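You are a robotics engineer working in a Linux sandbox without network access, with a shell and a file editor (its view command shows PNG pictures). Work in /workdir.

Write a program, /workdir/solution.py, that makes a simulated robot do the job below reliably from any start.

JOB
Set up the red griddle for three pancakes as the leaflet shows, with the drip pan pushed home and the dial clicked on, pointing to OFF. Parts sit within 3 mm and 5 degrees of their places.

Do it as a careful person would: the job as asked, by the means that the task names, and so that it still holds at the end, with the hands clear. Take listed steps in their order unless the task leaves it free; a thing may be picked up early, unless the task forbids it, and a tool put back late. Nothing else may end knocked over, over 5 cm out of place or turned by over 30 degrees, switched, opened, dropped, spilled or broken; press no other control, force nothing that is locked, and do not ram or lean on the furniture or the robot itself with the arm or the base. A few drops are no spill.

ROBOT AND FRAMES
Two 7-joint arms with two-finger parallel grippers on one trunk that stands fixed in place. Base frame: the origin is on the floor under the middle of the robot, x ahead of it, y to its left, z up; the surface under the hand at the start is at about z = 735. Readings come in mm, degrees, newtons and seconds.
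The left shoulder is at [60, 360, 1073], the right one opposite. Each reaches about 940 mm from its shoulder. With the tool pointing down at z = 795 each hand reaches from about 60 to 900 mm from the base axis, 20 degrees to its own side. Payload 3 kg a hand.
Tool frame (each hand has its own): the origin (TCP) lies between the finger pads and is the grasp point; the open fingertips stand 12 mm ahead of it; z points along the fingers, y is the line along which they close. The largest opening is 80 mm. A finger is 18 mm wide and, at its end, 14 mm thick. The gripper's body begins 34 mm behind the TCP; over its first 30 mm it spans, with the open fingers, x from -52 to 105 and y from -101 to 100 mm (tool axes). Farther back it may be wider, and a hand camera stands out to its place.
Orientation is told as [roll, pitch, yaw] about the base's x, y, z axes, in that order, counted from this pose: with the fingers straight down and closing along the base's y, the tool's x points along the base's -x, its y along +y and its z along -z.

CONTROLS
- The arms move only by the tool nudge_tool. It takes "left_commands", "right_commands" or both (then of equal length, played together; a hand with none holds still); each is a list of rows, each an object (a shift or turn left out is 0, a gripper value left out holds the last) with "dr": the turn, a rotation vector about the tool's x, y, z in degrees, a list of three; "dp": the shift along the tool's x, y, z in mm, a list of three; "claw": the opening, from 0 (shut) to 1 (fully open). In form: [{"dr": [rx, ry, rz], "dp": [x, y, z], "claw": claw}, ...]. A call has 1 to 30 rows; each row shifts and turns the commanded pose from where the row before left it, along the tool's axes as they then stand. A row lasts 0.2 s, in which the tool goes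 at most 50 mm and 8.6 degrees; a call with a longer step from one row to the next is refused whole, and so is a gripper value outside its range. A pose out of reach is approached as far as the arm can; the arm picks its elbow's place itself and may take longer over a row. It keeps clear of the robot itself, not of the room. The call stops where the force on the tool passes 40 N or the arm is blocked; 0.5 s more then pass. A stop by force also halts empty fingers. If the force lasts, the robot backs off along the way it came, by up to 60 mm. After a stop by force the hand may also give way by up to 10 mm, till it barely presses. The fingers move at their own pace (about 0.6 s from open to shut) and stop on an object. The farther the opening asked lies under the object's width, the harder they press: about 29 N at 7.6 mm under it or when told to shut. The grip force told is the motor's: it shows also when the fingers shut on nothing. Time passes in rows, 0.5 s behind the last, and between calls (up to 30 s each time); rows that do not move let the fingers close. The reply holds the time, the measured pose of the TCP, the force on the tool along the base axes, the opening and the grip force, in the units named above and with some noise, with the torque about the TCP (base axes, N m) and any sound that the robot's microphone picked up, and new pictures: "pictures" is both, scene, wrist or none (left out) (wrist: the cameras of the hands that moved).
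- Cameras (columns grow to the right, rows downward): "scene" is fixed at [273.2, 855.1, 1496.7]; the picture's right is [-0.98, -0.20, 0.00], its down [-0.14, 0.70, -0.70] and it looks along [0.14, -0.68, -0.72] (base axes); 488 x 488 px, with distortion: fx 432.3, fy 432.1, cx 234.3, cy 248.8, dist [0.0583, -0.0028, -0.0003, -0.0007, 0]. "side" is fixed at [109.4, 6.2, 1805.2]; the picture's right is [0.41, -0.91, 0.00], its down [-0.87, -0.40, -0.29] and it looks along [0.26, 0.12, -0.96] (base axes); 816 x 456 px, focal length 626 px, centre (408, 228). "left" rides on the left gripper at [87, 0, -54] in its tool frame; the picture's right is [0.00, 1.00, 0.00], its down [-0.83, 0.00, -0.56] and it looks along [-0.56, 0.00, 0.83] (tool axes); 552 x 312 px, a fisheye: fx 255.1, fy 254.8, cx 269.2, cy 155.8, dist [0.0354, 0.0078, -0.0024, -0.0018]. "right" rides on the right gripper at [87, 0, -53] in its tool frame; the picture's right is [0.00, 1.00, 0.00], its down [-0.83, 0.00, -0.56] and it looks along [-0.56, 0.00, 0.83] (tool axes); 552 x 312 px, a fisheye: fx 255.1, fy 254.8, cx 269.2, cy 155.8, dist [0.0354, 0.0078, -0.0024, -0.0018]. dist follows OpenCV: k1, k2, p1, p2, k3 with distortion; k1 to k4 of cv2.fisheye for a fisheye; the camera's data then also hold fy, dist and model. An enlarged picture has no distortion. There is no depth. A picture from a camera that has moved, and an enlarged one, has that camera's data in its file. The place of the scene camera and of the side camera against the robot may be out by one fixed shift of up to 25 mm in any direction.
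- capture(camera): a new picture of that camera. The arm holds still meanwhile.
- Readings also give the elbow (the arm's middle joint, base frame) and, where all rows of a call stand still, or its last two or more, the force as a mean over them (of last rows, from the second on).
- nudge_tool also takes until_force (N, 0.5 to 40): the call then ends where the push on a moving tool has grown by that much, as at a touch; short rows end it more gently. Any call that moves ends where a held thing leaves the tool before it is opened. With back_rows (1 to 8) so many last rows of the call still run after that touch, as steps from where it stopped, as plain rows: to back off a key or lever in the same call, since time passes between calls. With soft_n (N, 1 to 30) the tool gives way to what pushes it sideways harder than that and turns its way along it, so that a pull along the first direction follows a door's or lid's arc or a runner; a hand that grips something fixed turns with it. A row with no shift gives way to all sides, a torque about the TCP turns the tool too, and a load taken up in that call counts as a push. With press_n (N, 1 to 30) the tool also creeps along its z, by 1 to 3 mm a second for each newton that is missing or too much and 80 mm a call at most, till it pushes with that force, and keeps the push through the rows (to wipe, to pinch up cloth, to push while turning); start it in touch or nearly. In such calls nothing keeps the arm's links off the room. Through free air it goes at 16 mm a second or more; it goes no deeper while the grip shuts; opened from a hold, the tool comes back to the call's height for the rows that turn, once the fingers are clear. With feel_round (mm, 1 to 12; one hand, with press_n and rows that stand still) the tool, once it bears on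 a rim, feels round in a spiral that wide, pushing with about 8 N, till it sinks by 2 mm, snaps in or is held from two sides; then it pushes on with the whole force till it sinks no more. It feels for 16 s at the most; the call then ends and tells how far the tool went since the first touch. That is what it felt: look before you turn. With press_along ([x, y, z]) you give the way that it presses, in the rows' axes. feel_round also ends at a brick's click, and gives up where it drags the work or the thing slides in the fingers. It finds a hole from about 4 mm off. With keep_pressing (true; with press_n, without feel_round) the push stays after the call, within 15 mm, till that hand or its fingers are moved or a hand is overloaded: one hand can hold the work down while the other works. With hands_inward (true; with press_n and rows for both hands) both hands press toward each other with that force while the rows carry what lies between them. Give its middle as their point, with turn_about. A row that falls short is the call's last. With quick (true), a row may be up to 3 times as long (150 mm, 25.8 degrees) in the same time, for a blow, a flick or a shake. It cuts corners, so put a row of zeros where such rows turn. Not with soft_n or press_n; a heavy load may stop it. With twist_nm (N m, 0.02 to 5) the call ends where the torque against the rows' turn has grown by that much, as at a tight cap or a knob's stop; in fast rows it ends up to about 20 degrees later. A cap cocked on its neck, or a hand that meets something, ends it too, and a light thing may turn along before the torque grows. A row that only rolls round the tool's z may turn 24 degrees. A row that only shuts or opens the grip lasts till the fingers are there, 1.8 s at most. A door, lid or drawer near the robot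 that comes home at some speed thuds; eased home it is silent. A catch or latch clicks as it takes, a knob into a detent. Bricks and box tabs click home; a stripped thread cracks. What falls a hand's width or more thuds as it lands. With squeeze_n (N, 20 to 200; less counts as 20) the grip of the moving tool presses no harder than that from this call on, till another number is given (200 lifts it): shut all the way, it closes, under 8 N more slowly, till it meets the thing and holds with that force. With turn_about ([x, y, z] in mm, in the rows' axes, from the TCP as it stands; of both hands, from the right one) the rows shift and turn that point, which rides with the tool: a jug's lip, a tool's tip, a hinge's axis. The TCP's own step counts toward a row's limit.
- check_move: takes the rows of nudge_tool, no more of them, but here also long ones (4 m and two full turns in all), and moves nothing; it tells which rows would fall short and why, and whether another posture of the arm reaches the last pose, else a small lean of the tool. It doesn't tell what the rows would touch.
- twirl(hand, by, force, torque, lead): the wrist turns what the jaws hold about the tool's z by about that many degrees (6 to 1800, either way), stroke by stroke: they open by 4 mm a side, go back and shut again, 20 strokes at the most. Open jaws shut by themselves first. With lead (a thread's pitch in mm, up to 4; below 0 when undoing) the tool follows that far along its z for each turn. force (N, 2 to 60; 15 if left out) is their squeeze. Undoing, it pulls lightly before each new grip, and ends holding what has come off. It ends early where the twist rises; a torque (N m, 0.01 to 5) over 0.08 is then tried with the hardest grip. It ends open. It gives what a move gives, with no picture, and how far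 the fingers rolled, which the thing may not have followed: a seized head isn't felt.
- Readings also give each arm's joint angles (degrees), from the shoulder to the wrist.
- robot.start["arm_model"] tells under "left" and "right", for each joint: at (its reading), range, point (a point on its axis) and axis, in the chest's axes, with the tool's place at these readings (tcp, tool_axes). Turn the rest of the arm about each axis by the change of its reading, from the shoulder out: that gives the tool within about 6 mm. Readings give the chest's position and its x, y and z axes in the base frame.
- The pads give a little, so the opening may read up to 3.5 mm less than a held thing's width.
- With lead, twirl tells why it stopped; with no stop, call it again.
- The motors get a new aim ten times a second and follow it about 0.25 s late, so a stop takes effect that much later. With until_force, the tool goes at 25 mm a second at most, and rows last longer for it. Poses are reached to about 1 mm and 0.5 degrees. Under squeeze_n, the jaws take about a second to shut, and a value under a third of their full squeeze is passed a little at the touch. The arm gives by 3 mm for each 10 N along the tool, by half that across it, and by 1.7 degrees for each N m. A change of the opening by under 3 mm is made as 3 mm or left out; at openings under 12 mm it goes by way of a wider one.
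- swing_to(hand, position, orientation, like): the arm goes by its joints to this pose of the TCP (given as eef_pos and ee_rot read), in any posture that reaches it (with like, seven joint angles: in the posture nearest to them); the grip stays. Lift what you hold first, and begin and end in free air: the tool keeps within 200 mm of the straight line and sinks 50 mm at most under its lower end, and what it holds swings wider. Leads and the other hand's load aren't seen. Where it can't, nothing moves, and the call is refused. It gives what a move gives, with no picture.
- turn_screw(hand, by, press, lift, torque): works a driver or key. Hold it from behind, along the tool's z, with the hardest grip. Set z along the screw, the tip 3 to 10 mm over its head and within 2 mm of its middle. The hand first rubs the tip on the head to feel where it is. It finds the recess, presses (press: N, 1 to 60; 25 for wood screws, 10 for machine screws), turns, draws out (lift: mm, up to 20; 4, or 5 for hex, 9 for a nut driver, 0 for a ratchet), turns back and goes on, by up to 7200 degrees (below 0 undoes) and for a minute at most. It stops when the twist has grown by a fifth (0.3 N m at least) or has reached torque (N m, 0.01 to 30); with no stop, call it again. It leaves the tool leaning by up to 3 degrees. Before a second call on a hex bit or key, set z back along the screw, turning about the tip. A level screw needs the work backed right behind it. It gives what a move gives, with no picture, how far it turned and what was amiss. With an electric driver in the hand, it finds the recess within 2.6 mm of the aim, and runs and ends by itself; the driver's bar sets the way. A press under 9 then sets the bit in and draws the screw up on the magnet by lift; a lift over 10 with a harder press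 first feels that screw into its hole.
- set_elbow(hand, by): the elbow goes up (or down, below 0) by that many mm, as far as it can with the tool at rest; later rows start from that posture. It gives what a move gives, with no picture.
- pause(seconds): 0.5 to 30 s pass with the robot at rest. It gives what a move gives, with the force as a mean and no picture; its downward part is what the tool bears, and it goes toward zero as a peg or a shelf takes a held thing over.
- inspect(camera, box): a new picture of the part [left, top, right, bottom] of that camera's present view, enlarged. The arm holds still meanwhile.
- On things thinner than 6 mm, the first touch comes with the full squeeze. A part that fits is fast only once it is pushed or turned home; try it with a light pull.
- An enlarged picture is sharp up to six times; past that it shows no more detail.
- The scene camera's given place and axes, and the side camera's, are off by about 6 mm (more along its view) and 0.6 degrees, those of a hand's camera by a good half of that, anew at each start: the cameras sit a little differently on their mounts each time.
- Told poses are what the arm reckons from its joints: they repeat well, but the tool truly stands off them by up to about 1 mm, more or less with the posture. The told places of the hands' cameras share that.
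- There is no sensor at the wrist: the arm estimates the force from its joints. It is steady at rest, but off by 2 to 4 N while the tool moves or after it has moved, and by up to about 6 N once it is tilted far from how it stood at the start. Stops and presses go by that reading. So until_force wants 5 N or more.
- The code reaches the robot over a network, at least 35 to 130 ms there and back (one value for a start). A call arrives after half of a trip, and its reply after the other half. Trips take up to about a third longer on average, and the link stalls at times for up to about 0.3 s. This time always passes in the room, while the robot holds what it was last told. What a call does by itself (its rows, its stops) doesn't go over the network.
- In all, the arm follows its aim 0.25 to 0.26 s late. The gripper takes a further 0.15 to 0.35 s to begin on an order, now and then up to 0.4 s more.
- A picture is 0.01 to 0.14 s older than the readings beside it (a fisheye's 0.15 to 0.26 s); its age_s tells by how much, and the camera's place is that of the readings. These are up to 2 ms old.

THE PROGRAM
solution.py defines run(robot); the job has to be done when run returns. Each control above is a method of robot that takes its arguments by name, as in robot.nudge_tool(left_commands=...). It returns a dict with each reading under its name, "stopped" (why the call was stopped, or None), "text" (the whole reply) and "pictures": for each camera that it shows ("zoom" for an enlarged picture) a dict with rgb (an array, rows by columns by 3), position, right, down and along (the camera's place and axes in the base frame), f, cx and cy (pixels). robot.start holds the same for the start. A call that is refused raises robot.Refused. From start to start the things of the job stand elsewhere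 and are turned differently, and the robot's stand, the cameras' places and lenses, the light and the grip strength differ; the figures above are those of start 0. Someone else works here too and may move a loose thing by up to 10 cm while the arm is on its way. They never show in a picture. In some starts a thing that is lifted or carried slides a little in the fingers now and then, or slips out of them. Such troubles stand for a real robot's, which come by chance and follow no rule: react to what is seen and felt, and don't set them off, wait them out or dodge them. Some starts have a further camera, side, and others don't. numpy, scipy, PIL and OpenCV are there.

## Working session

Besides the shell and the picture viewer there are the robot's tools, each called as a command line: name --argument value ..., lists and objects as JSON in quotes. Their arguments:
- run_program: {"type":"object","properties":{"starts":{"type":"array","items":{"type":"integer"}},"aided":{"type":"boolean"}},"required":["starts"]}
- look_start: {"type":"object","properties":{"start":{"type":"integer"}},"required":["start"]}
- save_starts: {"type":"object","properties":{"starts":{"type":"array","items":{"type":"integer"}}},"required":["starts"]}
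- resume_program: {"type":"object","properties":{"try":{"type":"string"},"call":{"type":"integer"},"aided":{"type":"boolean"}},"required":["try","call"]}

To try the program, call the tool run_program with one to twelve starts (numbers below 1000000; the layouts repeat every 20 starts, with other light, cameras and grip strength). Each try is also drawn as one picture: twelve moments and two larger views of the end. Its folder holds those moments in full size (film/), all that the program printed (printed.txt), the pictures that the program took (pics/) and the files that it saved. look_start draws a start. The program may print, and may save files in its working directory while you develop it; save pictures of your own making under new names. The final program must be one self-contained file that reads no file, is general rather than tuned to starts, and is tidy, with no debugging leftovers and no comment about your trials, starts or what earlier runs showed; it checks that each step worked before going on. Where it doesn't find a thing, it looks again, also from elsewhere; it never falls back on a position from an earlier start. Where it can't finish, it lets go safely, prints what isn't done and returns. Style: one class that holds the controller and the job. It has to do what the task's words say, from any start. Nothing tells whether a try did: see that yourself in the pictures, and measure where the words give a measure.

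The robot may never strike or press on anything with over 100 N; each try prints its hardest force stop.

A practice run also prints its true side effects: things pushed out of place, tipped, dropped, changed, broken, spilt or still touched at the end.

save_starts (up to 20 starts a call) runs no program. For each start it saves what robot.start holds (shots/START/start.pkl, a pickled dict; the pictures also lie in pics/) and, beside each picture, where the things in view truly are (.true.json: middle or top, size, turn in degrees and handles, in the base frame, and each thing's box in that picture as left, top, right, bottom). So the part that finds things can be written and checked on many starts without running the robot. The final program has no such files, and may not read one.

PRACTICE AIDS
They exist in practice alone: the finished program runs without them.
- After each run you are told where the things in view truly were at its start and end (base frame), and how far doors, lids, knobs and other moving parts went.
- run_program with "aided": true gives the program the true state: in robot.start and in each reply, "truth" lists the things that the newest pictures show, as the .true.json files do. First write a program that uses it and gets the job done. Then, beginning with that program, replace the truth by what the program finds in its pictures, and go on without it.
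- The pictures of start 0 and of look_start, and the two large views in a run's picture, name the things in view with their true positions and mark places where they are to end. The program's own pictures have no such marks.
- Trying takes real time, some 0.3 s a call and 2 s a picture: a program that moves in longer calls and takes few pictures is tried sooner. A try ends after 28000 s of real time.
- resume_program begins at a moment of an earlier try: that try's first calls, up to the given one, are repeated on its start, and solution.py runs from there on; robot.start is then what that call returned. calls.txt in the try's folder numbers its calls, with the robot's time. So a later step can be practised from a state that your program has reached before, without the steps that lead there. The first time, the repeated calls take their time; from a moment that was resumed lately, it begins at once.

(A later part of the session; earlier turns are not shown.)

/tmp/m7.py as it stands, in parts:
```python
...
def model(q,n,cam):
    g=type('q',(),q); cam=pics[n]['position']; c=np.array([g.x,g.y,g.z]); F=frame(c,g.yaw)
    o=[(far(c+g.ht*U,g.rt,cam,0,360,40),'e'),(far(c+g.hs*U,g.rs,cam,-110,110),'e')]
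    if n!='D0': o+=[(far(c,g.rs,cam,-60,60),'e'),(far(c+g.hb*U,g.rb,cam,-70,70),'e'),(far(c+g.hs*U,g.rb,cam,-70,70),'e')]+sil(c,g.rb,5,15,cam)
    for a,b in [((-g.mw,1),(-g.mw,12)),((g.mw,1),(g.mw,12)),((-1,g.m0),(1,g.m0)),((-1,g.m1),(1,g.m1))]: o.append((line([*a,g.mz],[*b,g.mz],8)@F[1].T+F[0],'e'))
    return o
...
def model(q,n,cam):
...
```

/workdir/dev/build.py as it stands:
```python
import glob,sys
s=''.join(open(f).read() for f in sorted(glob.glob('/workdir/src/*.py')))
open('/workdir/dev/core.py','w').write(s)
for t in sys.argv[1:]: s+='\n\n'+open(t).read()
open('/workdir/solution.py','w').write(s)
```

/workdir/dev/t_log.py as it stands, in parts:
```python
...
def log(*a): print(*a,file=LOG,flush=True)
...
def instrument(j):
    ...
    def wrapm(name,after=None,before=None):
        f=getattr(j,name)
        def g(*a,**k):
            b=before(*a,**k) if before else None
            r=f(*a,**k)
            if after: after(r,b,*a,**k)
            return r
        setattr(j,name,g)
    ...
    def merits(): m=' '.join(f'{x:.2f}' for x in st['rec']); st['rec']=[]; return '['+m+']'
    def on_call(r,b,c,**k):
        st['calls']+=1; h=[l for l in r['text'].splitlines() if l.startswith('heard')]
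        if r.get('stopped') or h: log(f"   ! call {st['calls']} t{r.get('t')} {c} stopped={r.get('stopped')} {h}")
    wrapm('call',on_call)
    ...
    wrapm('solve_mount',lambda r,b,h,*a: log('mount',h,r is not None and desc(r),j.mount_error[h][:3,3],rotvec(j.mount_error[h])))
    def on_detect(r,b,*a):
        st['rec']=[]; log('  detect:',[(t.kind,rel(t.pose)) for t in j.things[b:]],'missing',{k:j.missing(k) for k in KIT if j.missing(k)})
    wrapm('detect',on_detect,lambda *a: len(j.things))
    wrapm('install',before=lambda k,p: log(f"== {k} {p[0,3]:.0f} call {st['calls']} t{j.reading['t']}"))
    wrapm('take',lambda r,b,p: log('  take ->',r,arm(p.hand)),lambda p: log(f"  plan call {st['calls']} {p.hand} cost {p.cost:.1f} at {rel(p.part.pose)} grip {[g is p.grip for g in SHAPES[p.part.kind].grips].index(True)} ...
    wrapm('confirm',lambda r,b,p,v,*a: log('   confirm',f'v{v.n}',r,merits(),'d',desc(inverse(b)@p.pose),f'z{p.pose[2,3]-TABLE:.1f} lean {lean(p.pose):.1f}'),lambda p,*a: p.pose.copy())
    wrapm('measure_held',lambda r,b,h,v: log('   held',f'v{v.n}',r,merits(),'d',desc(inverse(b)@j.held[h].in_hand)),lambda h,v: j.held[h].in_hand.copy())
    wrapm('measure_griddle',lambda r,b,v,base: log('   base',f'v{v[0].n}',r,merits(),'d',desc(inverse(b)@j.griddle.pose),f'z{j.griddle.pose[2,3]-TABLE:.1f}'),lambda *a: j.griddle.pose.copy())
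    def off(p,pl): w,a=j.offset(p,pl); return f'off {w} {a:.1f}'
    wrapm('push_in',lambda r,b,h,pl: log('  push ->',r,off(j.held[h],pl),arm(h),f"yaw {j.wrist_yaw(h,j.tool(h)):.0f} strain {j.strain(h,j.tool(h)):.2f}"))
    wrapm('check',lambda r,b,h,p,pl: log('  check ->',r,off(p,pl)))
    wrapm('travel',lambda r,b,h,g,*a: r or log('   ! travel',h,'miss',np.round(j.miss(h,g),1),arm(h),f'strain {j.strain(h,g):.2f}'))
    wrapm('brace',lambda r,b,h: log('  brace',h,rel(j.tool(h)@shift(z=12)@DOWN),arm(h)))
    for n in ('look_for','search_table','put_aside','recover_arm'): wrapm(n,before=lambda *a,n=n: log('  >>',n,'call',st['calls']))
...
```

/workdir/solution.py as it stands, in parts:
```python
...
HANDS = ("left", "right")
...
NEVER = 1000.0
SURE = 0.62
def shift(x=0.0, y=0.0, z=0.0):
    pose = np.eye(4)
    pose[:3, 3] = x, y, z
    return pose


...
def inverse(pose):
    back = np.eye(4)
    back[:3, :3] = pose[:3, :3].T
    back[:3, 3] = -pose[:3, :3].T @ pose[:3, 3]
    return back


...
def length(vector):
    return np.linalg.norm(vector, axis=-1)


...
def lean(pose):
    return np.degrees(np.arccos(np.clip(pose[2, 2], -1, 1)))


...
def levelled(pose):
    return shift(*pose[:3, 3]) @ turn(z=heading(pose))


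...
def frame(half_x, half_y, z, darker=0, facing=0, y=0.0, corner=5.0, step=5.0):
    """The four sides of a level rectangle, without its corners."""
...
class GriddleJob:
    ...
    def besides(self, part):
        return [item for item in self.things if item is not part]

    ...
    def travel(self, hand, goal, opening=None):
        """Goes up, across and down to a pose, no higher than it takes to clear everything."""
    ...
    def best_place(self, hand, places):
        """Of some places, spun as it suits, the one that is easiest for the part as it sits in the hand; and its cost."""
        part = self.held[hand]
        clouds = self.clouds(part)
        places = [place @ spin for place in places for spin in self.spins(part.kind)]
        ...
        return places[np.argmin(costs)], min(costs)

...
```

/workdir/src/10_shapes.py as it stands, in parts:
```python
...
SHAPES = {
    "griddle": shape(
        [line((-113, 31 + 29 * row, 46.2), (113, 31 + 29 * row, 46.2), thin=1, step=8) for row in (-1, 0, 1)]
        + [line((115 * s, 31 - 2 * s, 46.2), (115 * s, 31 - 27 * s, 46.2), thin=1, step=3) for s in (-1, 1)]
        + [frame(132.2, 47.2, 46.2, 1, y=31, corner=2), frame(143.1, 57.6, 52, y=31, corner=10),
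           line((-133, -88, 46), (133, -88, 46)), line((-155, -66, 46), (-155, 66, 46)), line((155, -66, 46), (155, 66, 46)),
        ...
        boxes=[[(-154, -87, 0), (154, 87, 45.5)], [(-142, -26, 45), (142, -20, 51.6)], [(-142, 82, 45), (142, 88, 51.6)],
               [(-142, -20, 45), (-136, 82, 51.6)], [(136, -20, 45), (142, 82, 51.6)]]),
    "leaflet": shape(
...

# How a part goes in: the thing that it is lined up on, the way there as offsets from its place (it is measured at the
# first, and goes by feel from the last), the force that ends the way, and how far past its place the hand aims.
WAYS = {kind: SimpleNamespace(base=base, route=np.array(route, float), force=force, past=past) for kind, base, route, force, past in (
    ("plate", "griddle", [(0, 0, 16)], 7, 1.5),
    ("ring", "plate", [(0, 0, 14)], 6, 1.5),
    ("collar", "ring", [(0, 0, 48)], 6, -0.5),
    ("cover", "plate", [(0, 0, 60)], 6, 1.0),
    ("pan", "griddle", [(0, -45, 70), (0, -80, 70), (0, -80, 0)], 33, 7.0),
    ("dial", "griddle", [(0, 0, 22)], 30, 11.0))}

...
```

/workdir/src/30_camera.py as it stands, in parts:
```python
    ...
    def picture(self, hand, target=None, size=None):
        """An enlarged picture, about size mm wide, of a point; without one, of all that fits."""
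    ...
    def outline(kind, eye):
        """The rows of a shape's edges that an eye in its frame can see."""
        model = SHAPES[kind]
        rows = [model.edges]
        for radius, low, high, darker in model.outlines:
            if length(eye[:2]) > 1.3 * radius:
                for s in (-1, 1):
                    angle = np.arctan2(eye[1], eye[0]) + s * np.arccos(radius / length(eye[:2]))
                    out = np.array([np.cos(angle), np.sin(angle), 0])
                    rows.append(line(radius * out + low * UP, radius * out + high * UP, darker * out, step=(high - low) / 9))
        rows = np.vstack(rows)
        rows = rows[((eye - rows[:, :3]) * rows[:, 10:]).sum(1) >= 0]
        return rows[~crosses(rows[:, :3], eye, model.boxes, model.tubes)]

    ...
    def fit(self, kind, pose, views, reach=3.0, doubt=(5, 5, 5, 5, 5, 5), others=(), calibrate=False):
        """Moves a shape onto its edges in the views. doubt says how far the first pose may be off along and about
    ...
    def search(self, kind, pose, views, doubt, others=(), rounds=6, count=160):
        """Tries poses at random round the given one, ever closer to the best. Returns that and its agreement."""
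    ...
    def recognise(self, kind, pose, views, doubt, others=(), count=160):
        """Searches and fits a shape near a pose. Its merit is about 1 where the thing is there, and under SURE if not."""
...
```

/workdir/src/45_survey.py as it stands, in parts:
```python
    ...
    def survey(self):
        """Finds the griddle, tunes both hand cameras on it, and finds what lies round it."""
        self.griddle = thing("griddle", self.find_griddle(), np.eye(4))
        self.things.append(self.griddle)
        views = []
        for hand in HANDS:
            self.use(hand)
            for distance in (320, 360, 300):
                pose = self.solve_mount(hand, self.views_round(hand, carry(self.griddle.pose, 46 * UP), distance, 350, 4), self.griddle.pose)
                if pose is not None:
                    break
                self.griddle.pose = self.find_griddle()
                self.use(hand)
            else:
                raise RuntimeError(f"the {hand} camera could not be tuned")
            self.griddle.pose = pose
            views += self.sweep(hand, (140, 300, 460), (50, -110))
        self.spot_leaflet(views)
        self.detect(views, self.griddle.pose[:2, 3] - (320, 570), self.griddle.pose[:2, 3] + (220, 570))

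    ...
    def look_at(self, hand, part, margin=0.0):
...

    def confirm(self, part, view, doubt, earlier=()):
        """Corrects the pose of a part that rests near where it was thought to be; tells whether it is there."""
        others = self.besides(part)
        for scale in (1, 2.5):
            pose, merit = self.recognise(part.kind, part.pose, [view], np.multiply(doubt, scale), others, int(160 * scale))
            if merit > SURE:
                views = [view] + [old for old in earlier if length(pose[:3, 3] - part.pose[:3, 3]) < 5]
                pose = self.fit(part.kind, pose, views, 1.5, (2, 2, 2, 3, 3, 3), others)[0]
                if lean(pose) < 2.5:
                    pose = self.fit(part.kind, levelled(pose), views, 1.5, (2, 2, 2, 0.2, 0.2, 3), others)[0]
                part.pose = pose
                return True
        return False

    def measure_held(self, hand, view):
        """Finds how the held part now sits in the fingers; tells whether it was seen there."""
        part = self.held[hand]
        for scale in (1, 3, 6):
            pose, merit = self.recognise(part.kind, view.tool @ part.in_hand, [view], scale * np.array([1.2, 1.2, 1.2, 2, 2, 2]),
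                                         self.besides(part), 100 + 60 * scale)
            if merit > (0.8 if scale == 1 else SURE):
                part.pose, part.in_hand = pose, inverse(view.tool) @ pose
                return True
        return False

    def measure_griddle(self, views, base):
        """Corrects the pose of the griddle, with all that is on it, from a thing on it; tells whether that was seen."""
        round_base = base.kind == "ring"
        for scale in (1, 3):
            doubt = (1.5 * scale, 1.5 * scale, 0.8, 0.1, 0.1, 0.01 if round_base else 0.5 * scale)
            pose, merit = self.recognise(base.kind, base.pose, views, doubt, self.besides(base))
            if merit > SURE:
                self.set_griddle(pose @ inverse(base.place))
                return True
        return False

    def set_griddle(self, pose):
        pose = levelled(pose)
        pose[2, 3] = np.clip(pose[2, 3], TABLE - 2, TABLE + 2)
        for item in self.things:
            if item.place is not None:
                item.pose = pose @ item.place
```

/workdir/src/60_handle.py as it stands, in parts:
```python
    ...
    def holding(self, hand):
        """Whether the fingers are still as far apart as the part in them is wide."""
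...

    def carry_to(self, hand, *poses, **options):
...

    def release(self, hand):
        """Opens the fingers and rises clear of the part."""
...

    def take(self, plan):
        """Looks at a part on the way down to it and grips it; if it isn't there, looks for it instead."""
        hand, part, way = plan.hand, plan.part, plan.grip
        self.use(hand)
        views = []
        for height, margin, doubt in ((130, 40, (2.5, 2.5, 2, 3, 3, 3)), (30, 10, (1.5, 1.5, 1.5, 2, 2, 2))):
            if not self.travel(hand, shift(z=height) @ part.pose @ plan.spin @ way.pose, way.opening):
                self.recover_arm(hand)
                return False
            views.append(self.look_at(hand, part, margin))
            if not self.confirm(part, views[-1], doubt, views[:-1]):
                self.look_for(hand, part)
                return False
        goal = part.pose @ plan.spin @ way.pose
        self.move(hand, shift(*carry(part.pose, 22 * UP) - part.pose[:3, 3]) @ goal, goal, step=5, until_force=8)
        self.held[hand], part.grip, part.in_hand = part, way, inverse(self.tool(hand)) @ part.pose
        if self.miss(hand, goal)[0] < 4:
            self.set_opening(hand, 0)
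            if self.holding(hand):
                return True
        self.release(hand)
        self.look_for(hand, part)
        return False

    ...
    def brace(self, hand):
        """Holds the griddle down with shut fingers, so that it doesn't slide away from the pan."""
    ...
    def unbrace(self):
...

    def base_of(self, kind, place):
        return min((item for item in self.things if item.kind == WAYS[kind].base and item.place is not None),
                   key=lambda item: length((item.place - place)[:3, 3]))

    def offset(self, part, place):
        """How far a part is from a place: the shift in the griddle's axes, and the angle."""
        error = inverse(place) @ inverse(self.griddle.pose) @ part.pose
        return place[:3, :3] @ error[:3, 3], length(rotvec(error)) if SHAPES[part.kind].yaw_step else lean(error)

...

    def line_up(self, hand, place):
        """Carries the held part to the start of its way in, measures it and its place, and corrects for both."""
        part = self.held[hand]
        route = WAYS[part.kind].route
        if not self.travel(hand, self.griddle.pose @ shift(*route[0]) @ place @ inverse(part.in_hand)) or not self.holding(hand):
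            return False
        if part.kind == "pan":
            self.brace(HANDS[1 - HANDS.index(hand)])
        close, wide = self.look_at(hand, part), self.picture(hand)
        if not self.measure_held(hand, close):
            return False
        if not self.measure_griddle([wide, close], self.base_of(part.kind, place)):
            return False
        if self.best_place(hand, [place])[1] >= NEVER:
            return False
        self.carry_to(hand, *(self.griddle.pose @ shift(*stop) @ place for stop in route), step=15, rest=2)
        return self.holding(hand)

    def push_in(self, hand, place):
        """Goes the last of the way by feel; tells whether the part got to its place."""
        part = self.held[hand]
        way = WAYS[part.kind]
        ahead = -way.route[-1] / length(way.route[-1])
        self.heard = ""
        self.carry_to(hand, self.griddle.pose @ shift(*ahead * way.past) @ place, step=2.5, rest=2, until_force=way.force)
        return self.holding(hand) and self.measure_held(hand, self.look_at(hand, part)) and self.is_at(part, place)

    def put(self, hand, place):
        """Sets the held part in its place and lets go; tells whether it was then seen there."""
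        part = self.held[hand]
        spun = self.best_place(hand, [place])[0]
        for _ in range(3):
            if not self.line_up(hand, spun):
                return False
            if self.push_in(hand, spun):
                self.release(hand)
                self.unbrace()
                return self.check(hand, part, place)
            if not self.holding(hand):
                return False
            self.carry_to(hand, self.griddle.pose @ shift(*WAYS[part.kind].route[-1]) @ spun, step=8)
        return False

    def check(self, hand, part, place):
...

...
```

```bash
cd /workdir && python3 - <<'EOF'
p='src/10_shapes.py'; s=open(p).read()
s=s.replace("frame(143.1, 57.6, 52, y=31, corner=10),","frame(135.8, 50.8, 52, -1, y=31), frame(143.1, 57.6, 52, y=31, corner=10),")
s=s.replace("""(136, -20, 45), (142, 82, 51.6)]]),""","""(136, -20, 45), (142, 82, 51.6)]], typical=0.9),""")
s=s.replace('("ring", "plate", [(0, 0, 14)]','("ring", "plate", [(0, 0, 14)]').replace('("plate", "griddle",','("plate", None,').replace('("cover", "plate",','("cover", None,').replace('("pan", "griddle",','("pan", None,').replace('("dial", "griddle",','("dial", None,')
s=s.replace("the thing that it is lined up on, the way","the part that it has to fit into, the way")
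open(p,'w').write(s)

p='src/30_camera.py'; s=open(p).read()
s=s.replace("""        model = SHAPES[kind]
        pose, share = self.fit(kind, self.search(""","""        model = SHAPES[kind]
        doubt = (*doubt[:5], doubt[5] if model.yaw_step or kind == "griddle" else 0.01)
        pose, share = self.fit(kind, self.search(""")
open(p,'w').write(s)

p='src/45_survey.py'; s=open(p).read()
a=s.index("    def confirm("); b=s.index("    def measure_held(")
s=s[:a]+'''    def confirm(self, part, view, doubt):
        """Corrects the pose of a part that rests near where it was thought to be; tells whether it is there."""
        others = self.besides(part)
        for scale in (1, 2.5):
            pose, merit = self.recognise(part.kind, part.pose, [view], np.multiply(doubt, scale), others, int(160 * scale))
            if lean(pose) < 5:
                flat, flat_merit = self.recognise(part.kind, levelled(pose), [view], (1.5, 1.5, 1, 0.2, 0.2, 1), others)
                pose, merit = (flat, flat_merit) if flat_merit > merit - 0.1 else (pose, merit)
            if merit > (0.8 if scale == 1 else SURE):
                part.pose = pose
                return True
        return False

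'''+s[b:]
a=s.index("    def measure_griddle("); b=s.index("    def set_griddle(")
s=s[:a]+'''    def measure_griddle(self, view):
        """Corrects the pose of the griddle, with all that is on it; tells whether it was seen."""
        for scale in (1, 3):
            doubt = (2 * scale, 2 * scale, 0.8, 0.1, 0.1, 0.5 * scale)
            pose, merit = self.recognise("griddle", self.griddle.pose, [view], doubt, self.besides(self.griddle), 160 * scale)
            if merit > (0.8 if scale == 1 else SURE):
                self.set_griddle(pose)
                return True
        return False

    def play(self, kind, place, views):
        """How far the part of a kind that lies under a place has shifted in its seat, as a pose in the griddle's frame."""
        base = min((item for item in self.things if item.kind == kind and item.place is not None),
                   key=lambda item: length((item.place - place)[:3, 3]))
        pose, merit = self.recognise(kind, base.pose, views, (0.8, 0.8, 0.2, 0.1, 0.1, 0.1), self.besides(base))
        way = (inverse(self.griddle.pose) @ pose @ inverse(base.place) @ place - place)[:2, 3]
        return shift(*np.clip(way, -2.5, 2.5) * (merit > 0.5))

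'''+s[b:]
open(p,'w').write(s)

p='src/60_handle.py'; s=open(p).read()
s=s.replace("        views = []\n        for height","        for height")
s=s.replace("""            views.append(self.look_at(hand, part, margin))
            if not self.confirm(part, views[-1], doubt, views[:-1]):""","""            if not self.confirm(part, self.look_at(hand, part, margin), doubt):""")
a=s.index("    def base_of("); b=s.index("    def offset(")
s=s[:a]+s[b:]
a=s.index("    def line_up("); b=s.index("    def push_in(")
s=s[:a]+'''    def line_up(self, hand, place):
        """Carries the held part to the start of its way in, measures it and its place, and corrects for both.
        Returns the place as it was measured, or None if something is amiss."""
        part = self.held[hand]
        way = WAYS[part.kind]
        if not self.travel(hand, self.griddle.pose @ shift(*way.route[0]) @ place @ inverse(part.in_hand)) or not self.holding(hand):
            return None
        if part.kind == "pan":
            self.brace(HANDS[1 - HANDS.index(hand)])
        close, wide = self.look_at(hand, part), self.picture(hand)
        if not self.measure_held(hand, close) or not self.measure_griddle(wide) or self.best_place(hand, [place])[1] >= NEVER:
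            return None
        if way.base:
            place = self.play(way.base, place, [close, wide]) @ place
        self.carry_to(hand, *(self.griddle.pose @ shift(*stop) @ place for stop in way.route), step=15, rest=2)
        return place if self.holding(hand) else None

'''+s[b:]
s=s.replace("""            if not self.line_up(hand, spun):
                return False
            if self.push_in(hand, spun):
                self.release(hand)
                self.unbrace()
                return self.check(hand, part, place)""","""            seat = self.line_up(hand, spun)
            if seat is None:
                return False
            if self.push_in(hand, seat):
                self.release(hand)
                self.unbrace()
                return self.check(hand, part, seat)""")
s=s.replace("shift(*WAYS[part.kind].route[-1]) @ spun, step=8)","shift(*WAYS[part.kind].route[-1]) @ seat, step=8)")
open(p,'w').write(s)

p='dev/t_log.py'; s=open(p).read()
s=s.replace("lambda r,b,v,base: log('   base',f'v{v[0].n}'","lambda r,b,v: log('   base',f'v{v.n}'")
s=s.replace("    def off(p,pl)","    wrapm('play',lambda r,b,*a: log('   play',merits(),r[:2,3]))\n    def off(p,pl)")
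s=s.replace("stopped={r.get('stopped')}","stopped={str(r.get('stopped'))[:150].replace('the force on the tool changed by as much as was asked; the commanded pose now lies on the row','TOUCH')}")
open(p,'w').write(s)
EOF
python3 dev/build.py dev/t_log.py; python3 -m pyflakes solution.py 2>/dev/null | head
```

```text
(no output)
```

run_program --starts '[0,1]' --aided true

```text
start 0: the program ran to its end; ended at 457 s after 269 calls; force stops 0; side effects: none; picture: runs/011_start0/film.png
truly, at the start (base frame, mm): red griddle middle [506.0, 177.0, 765.0], turned -89.0 degrees; griddle plate middle [445.0, 555.0, 758.0], turned 0.0 degrees; pancake ring middle [344.0, 291.0, 755.0], turned -49.0 degrees; paper collar middle [362.0, 53.0, 761.0], turned -3.0 degrees; steam cover middle [268.0, -147.0, 786.0], turned 104.0 degrees; pancake ring middle [393.0, 418.0, 763.0], turned -115.0 degrees; paper collar middle [486.0, -133.0, 769.0], turned 116.0 degrees; steam cover middle [440.0, -288.0, 786.0], turned -164.0 degrees; pancake ring middle [575.0, 421.0, 763.0], turned -90.0 degrees; paper collar middle [605.0, -96.0, 769.0], turned -15.0 degrees; steam cover middle [607.0, -190.0, 788.0], turned 174.0 degrees; drip pan middle [388.0, -47.0, 754.0], turned -90.0 degrees; heat dial middle [388.0, -143.0, 752.0], turned -29.0 degrees; leaflet middle [755.0, 185.0, 868.0], turned -94.0 degrees; white prep board middle [445.0, -143.0, 739.0], turned -90.0 degrees; beater whisk middle [685.0, -361.0, 819.0], turned -90.0 degrees
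truly, at the end (base frame, mm): red griddle middle [506.0, 177.0, 765.0], turned -90.0 degrees; griddle plate middle [537.0, 178.0, 796.0], turned -89.0 degrees; pancake ring middle [532.0, 178.0, 806.0], turned -33.0 degrees; paper collar middle [531.0, 264.0, 812.0], turned -2.0 degrees; steam cover middle [531.0, 263.0, 831.0], turned 103.0 degrees; pancake ring middle [531.0, 264.0, 806.0], turned -39.0 degrees; paper collar middle [532.0, 178.0, 812.0], turned 70.0 degrees; steam cover middle [533.0, 91.0, 831.0], turned -177.0 degrees; pancake ring middle [533.0, 91.0, 806.0], turned -117.0 degrees; paper collar middle [533.0, 91.0, 812.0], turned 32.0 degrees; steam cover middle [533.0, 177.0, 831.0], turned -171.0 degrees; drip pan middle [439.0, 247.0, 756.0], turned -89.0 degrees; heat dial middle [448.0, 77.0, 792.0], turned -89.0 degrees; beater jar middle [585.0, -545.0, 791.0], turned -90.0 degrees; white prep board middle [445.0, 493.0, 739.0], turned -90.0 degrees; brass pinion middle [553.0, -655.0, 743.0], turned -90.0 degrees
The griddle is set up.

start 1: the program ran to its end; ended at 331 s after 230 calls; force stops 0; side effects: none; picture: runs/011_start1/film.png
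truly, at the start (base frame, mm): red griddle middle [551.0, 225.0, 765.0], turned -90.0 degrees; griddle plate middle [603.0, 634.0, 758.0], turned 169.0 degrees; pancake ring middle [375.0, 349.0, 755.0], turned 62.0 degrees; paper collar middle [413.0, -93.0, 769.0], turned -172.0 degrees; steam cover middle [393.0, -222.0, 788.0], turned 69.0 degrees; pancake ring middle [436.0, 475.0, 763.0], turned 36.0 degrees; paper collar middle [520.0, -91.0, 769.0], turned 21.0 degrees; steam cover middle [495.0, -179.0, 788.0], turned -90.0 degrees; pancake ring middle [633.0, 438.0, 763.0], turned 106.0 degrees; paper collar middle [672.0, -55.0, 767.0], turned -115.0 degrees; steam cover middle [602.0, -222.0, 788.0], turned -115.0 degrees; drip pan middle [369.0, 70.0, 751.0], turned 24.0 degrees; heat dial middle [457.0, 24.0, 752.0], turned -173.0 degrees; leaflet middle [827.0, 271.0, 868.0], turned -94.0 degrees; beater whisk middle [735.0, -311.0, 819.0], turned -90.0 degrees; white prep board middle [495.0, -93.0, 739.0], turned -90.0 degrees
truly, at the end (base frame, mm): red griddle middle [551.0, 225.0, 765.0], turned -90.0 degrees; griddle plate middle [581.0, 226.0, 796.0], turned -90.0 degrees; pancake ring middle [438.0, 358.0, 766.0], turned 82.0 degrees; paper collar middle [413.0, -93.0, 769.0], turned -172.0 degrees; steam cover middle [393.0, -222.0, 788.0], turned 69.0 degrees; pancake ring middle [576.0, 226.0, 806.0], turned 37.0 degrees; paper collar middle [520.0, -91.0, 769.0], turned 21.0 degrees; steam cover middle [495.0, -179.0, 788.0], turned -90.0 degrees; pancake ring middle [576.0, 140.0, 806.0], turned 76.0 degrees; paper collar middle [672.0, -55.0, 767.0], turned -115.0 degrees; steam cover middle [602.0, -222.0, 788.0], turned -115.0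 degrees; drip pan middle [369.0, 70.0, 751.0], turned 24.0 degrees; heat dial middle [457.0, 24.0, 752.0], turned -173.0 degrees; white prep board middle [495.0, 543.0, 739.0], turned -90.0 degrees; brass pinion middle [603.0, -605.0, 743.0], turned -90.0 degrees; brass pinion middle [603.0, -661.0, 743.0], turned -90.0 degrees
Stopped: no grip takes the ring to its place without a collision. Not done: ring, collar, collar, collar, cover, cover, cover, pan, dial.
```

```bash
cd /workdir && ls && ls runs | tail -20 && wc -l src/*.py && cat runs/011_start1/log.txt | tail -120
```

```text
dev
pics
runs
shots
solution.py
src
start0
003_start0
004_start0
005_start0
005_start1
005_start2
005_start3
006_start0
007_start0
008_start0
009_start24
009_start25
009_start26
009_start27
009_start28
009_start29
009_start30
009_start33
010_start0
011_start0
011_start1
  196 src/00_head.py
   78 src/10_shapes.py
   98 src/20_arm.py
  218 src/30_camera.py
  135 src/40_find.py
  124 src/45_survey.py
   87 src/50_plan.py
  171 src/60_handle.py
 1107 total
mount left (550.7,224.6,735.4) y-90.0 t[0. 0.] [-0.7  2.3  5.2] [-0.3 -0.4 -0.5]
mount right (550.3,224.7,735.0) y-90.0 t[0. 0.] [ 0.1  0.7 -5.4] [-0.   0.1  0.1]
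  detect: [('collar', '(317.6,-137.4,7.5) y90.0 t[0.1 0.1]'), ('plate', '(-409.2,53.6,7.9) y-101.2 t[0.1 0.3]'), ('collar', '(315.7,-30.3,7.5) y90.0 t[0.1 0.3]'), ('cover', '(448.5,51.4,7.3) y90.0 t[-0.3 -1. ]'), ('cover', '(447.5,-157.8,8.5) y90.0 t[-0.1 -0.6]'), ('dial', '(201.0,-93.4,7.4) y-87.1 t[-1.4 -1.1]'), ('collar', '(280.5,116.0,5.6) y90.1 t[-14.5  -0. ]'), ('ring', '(-249.8,-113.8,7.8) y90.0 t[0.3 0.7]'), ('cover', '(400.3,-56.9,7.3) y90.0 t[-1.2  2.4]'), ('pan', '(155.4,-179.3,3.8) y113.7 t[ 1.7 -4.9]'), ('ring', '(-124.0,-174.6,-0.6) y90.0 t[0.2 1.7]'), ('ring', '(-216.0,87.2,6.4) y89.9 t[3.7 4.9]')] missing {}
== plate 0 call 44 t69.3
  plan call 44 left cost 4.1 at (-409.2,53.6,7.9) y-101.2 t[0.1 0.3] grip 1 yaw -11 spot False
   confirm v21 True [1.06 1.10] d (0.2,0.1,0.4) y-0.1 t[ 0.3 -0.1] z8.5 lean 0.1
   confirm v22 True [1.06 1.05] d (-0.3,-0.2,0.1) y0.0 t[ 0.1 -0. ] z8.6 lean 0.0
  take -> True w4.6 F[-1.1  0.7  0.6] J[-14, 36, -8, 118, 11, 26, -43]
   held v23 True [1.07] d (-0.7,-0.3,-1.6) y-0.3 t[ 0.2 -0.1]
   base v24 True [1.04] d (-1.0,0.2,1.1) y-0.0 t[ 0. -0.] z1.1
   held v25 True [1.03] d (0.3,0.2,0.5) y-0.2 t[0. 0.]
  push -> True off [ 0.2  0.4 -0.9] 0.1 w4.6 F[-0.1 -1.8 -2.5] J[37, 33, -23, 118, 23, 32, 88] yaw 90 strain 0.67
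   confirm v26 True [1.08 1.12] d (0.6,0.9,0.9) y-0.0 t[-0.1  0.1] z47.3 lean 0.1
  check -> True off [0.9 1.3 0. ] 0.1
== ring 86 call 60 t100.9
  plan call 60 left cost 0.3 at (-215.0,86.9,5.4) y90.0 t[3.7 4.9] grip 0 yaw 30 spot False
   confirm v27 True [1.42 1.42] d (-3.2,-2.4,2.0) y0.0 t[-5.   3.6] z8.1 lean 0.0
   confirm v28 True [1.32 1.29] d (-0.1,0.1,0.4) y0.0 t[-0.  0.] z8.4 lean 0.0
  take -> True w61.5 F[-0.6 -0.6  0.8] J[10, 35, -16, 119, 20, 29, 8]
   held v29 True [1.24] d (-0.0,-0.1,0.1) y0.0 t[-0.1 -0.1]
   base v30 True [1.07] d (0.7,0.1,-0.5) y0.0 t[0. 0.] z0.6
   play [0.76] [-0.5  0.2]
   ! call 71 t119.1 nudge_tool stopped=stopped in row 8 (left hand): TOUCH's line, as far along as th []
   held v31 True [1.34] d (0.1,-0.1,0.1) y0.0 t[-0.1  0.2]
  push -> True off [ 0.2 -0.5 -0.3] 0.2 w61.5 F[ 0.5 -0.7  2.2] J[32, 26, -9, 125, 8, 30, 17] yaw -0 strain 0.00
   confirm v32 True [1.42 1.42] d (0.2,0.4,-0.2) y-0.0 t[ 0.2 -0. ] z51.4 lean 0.0
  check -> True off [ 0.  -0.1 -0.4] 0.0
== ring 0 call 75 t122.2
  plan call 75 left cost 0.8 at (-249.5,-114.2,7.3) y90.0 t[0.3 0.7] grip 2 yaw 0 spot False
   confirm v33 True [1.40 1.40] d (0.9,0.4,-0.3) y0.0 t[-0.8  0.3] z7.6 lean 0.0
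   confirm v34 True [1.24 1.22] d (-0.3,0.4,0.8) y0.0 t[-0. -0.] z8.3 lean 0.1
  take -> True w2.3 F[-1.1 -0.4  0.1] J[4, 18, -19, 152, 29, 12, -42]
   held v35 True [1.14] d (0.2,1.2,-0.3) y0.0 t[-0.2  0.1]
   base v36 True [1.10] d (0.2,0.1,-0.3) y0.1 t[0. 0.] z0.4
   play [0.72] [-0.7  0.1]
   held v37 True [1.28] d (-0.0,-0.1,0.2) y0.0 t[-0.1 -0. ]
  push -> True off [-0.2  0.1 -0.2] 0.2 w2.3 F[-0.3  0.2  4.1] J[32, 22, -19, 132, 15, 28, 1] yaw 0 strain 0.00
   confirm v38 True [1.23 1.20] d (0.1,0.0,0.2) y-0.0 t[ 0.2 -0.1] z51.6 lean 0.0
  check -> True off [-0.2  0.2 -0. ] 0.0
== ring -86 call 90 t142.9
  plan call 90 left cost 2.5 at (-124.1,-174.9,-1.0) y89.9 t[0.2 1.7] grip 2 yaw -90 spot False
   confirm v39 True [1.16 1.16] d (-0.2,-0.8,0.0) y-0.0 t[-1.7  0.2] z-0.6 lean 0.0
   confirm v40 True [1.18 1.17] d (0.1,-0.0,0.4) y-0.0 t[-0.  0.] z-0.2 lean 0.0
  take -> True w2.6 F[ 0.3 -0.9  1.4] J[22, 15, -11, 161, 35, 5, -114]
   ! call 97 t154.8 nudge_tool stopped=stopped in row 6 (left hand): the held thing left the tool; the commanded pose is now the measured one []
   ! travel left miss [144.5  75.8] w0.0 F[-1.4 -0.6  0.9] J[38, 0, -36, 161, 1, 19, -75] strain 0.00
  >> look_for call 99
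  detect: [] missing {'ring': 1}
  >> search_table call 105
  detect: [] missing {'ring': 1}
   ! travel right miss [31.2  0.8] w80.0 F[-0.8 -0.8  0.3] J[30, 64, 29, 23, -12, 109, 47] strain 1.51
  detect: [] missing {'ring': 1}
  >> search_table call 154
  detect: [] missing {'ring': 1}
  detect: [] missing {'ring': 1}
  >> search_table call 204
  detect: [('ring', '(110.2,33.7,2.4) y90.0 t[-2.9 -6.5]')] missing {}
end 331.3 (550.7,224.8,735.4) y-89.9 t[0. 0.]
```

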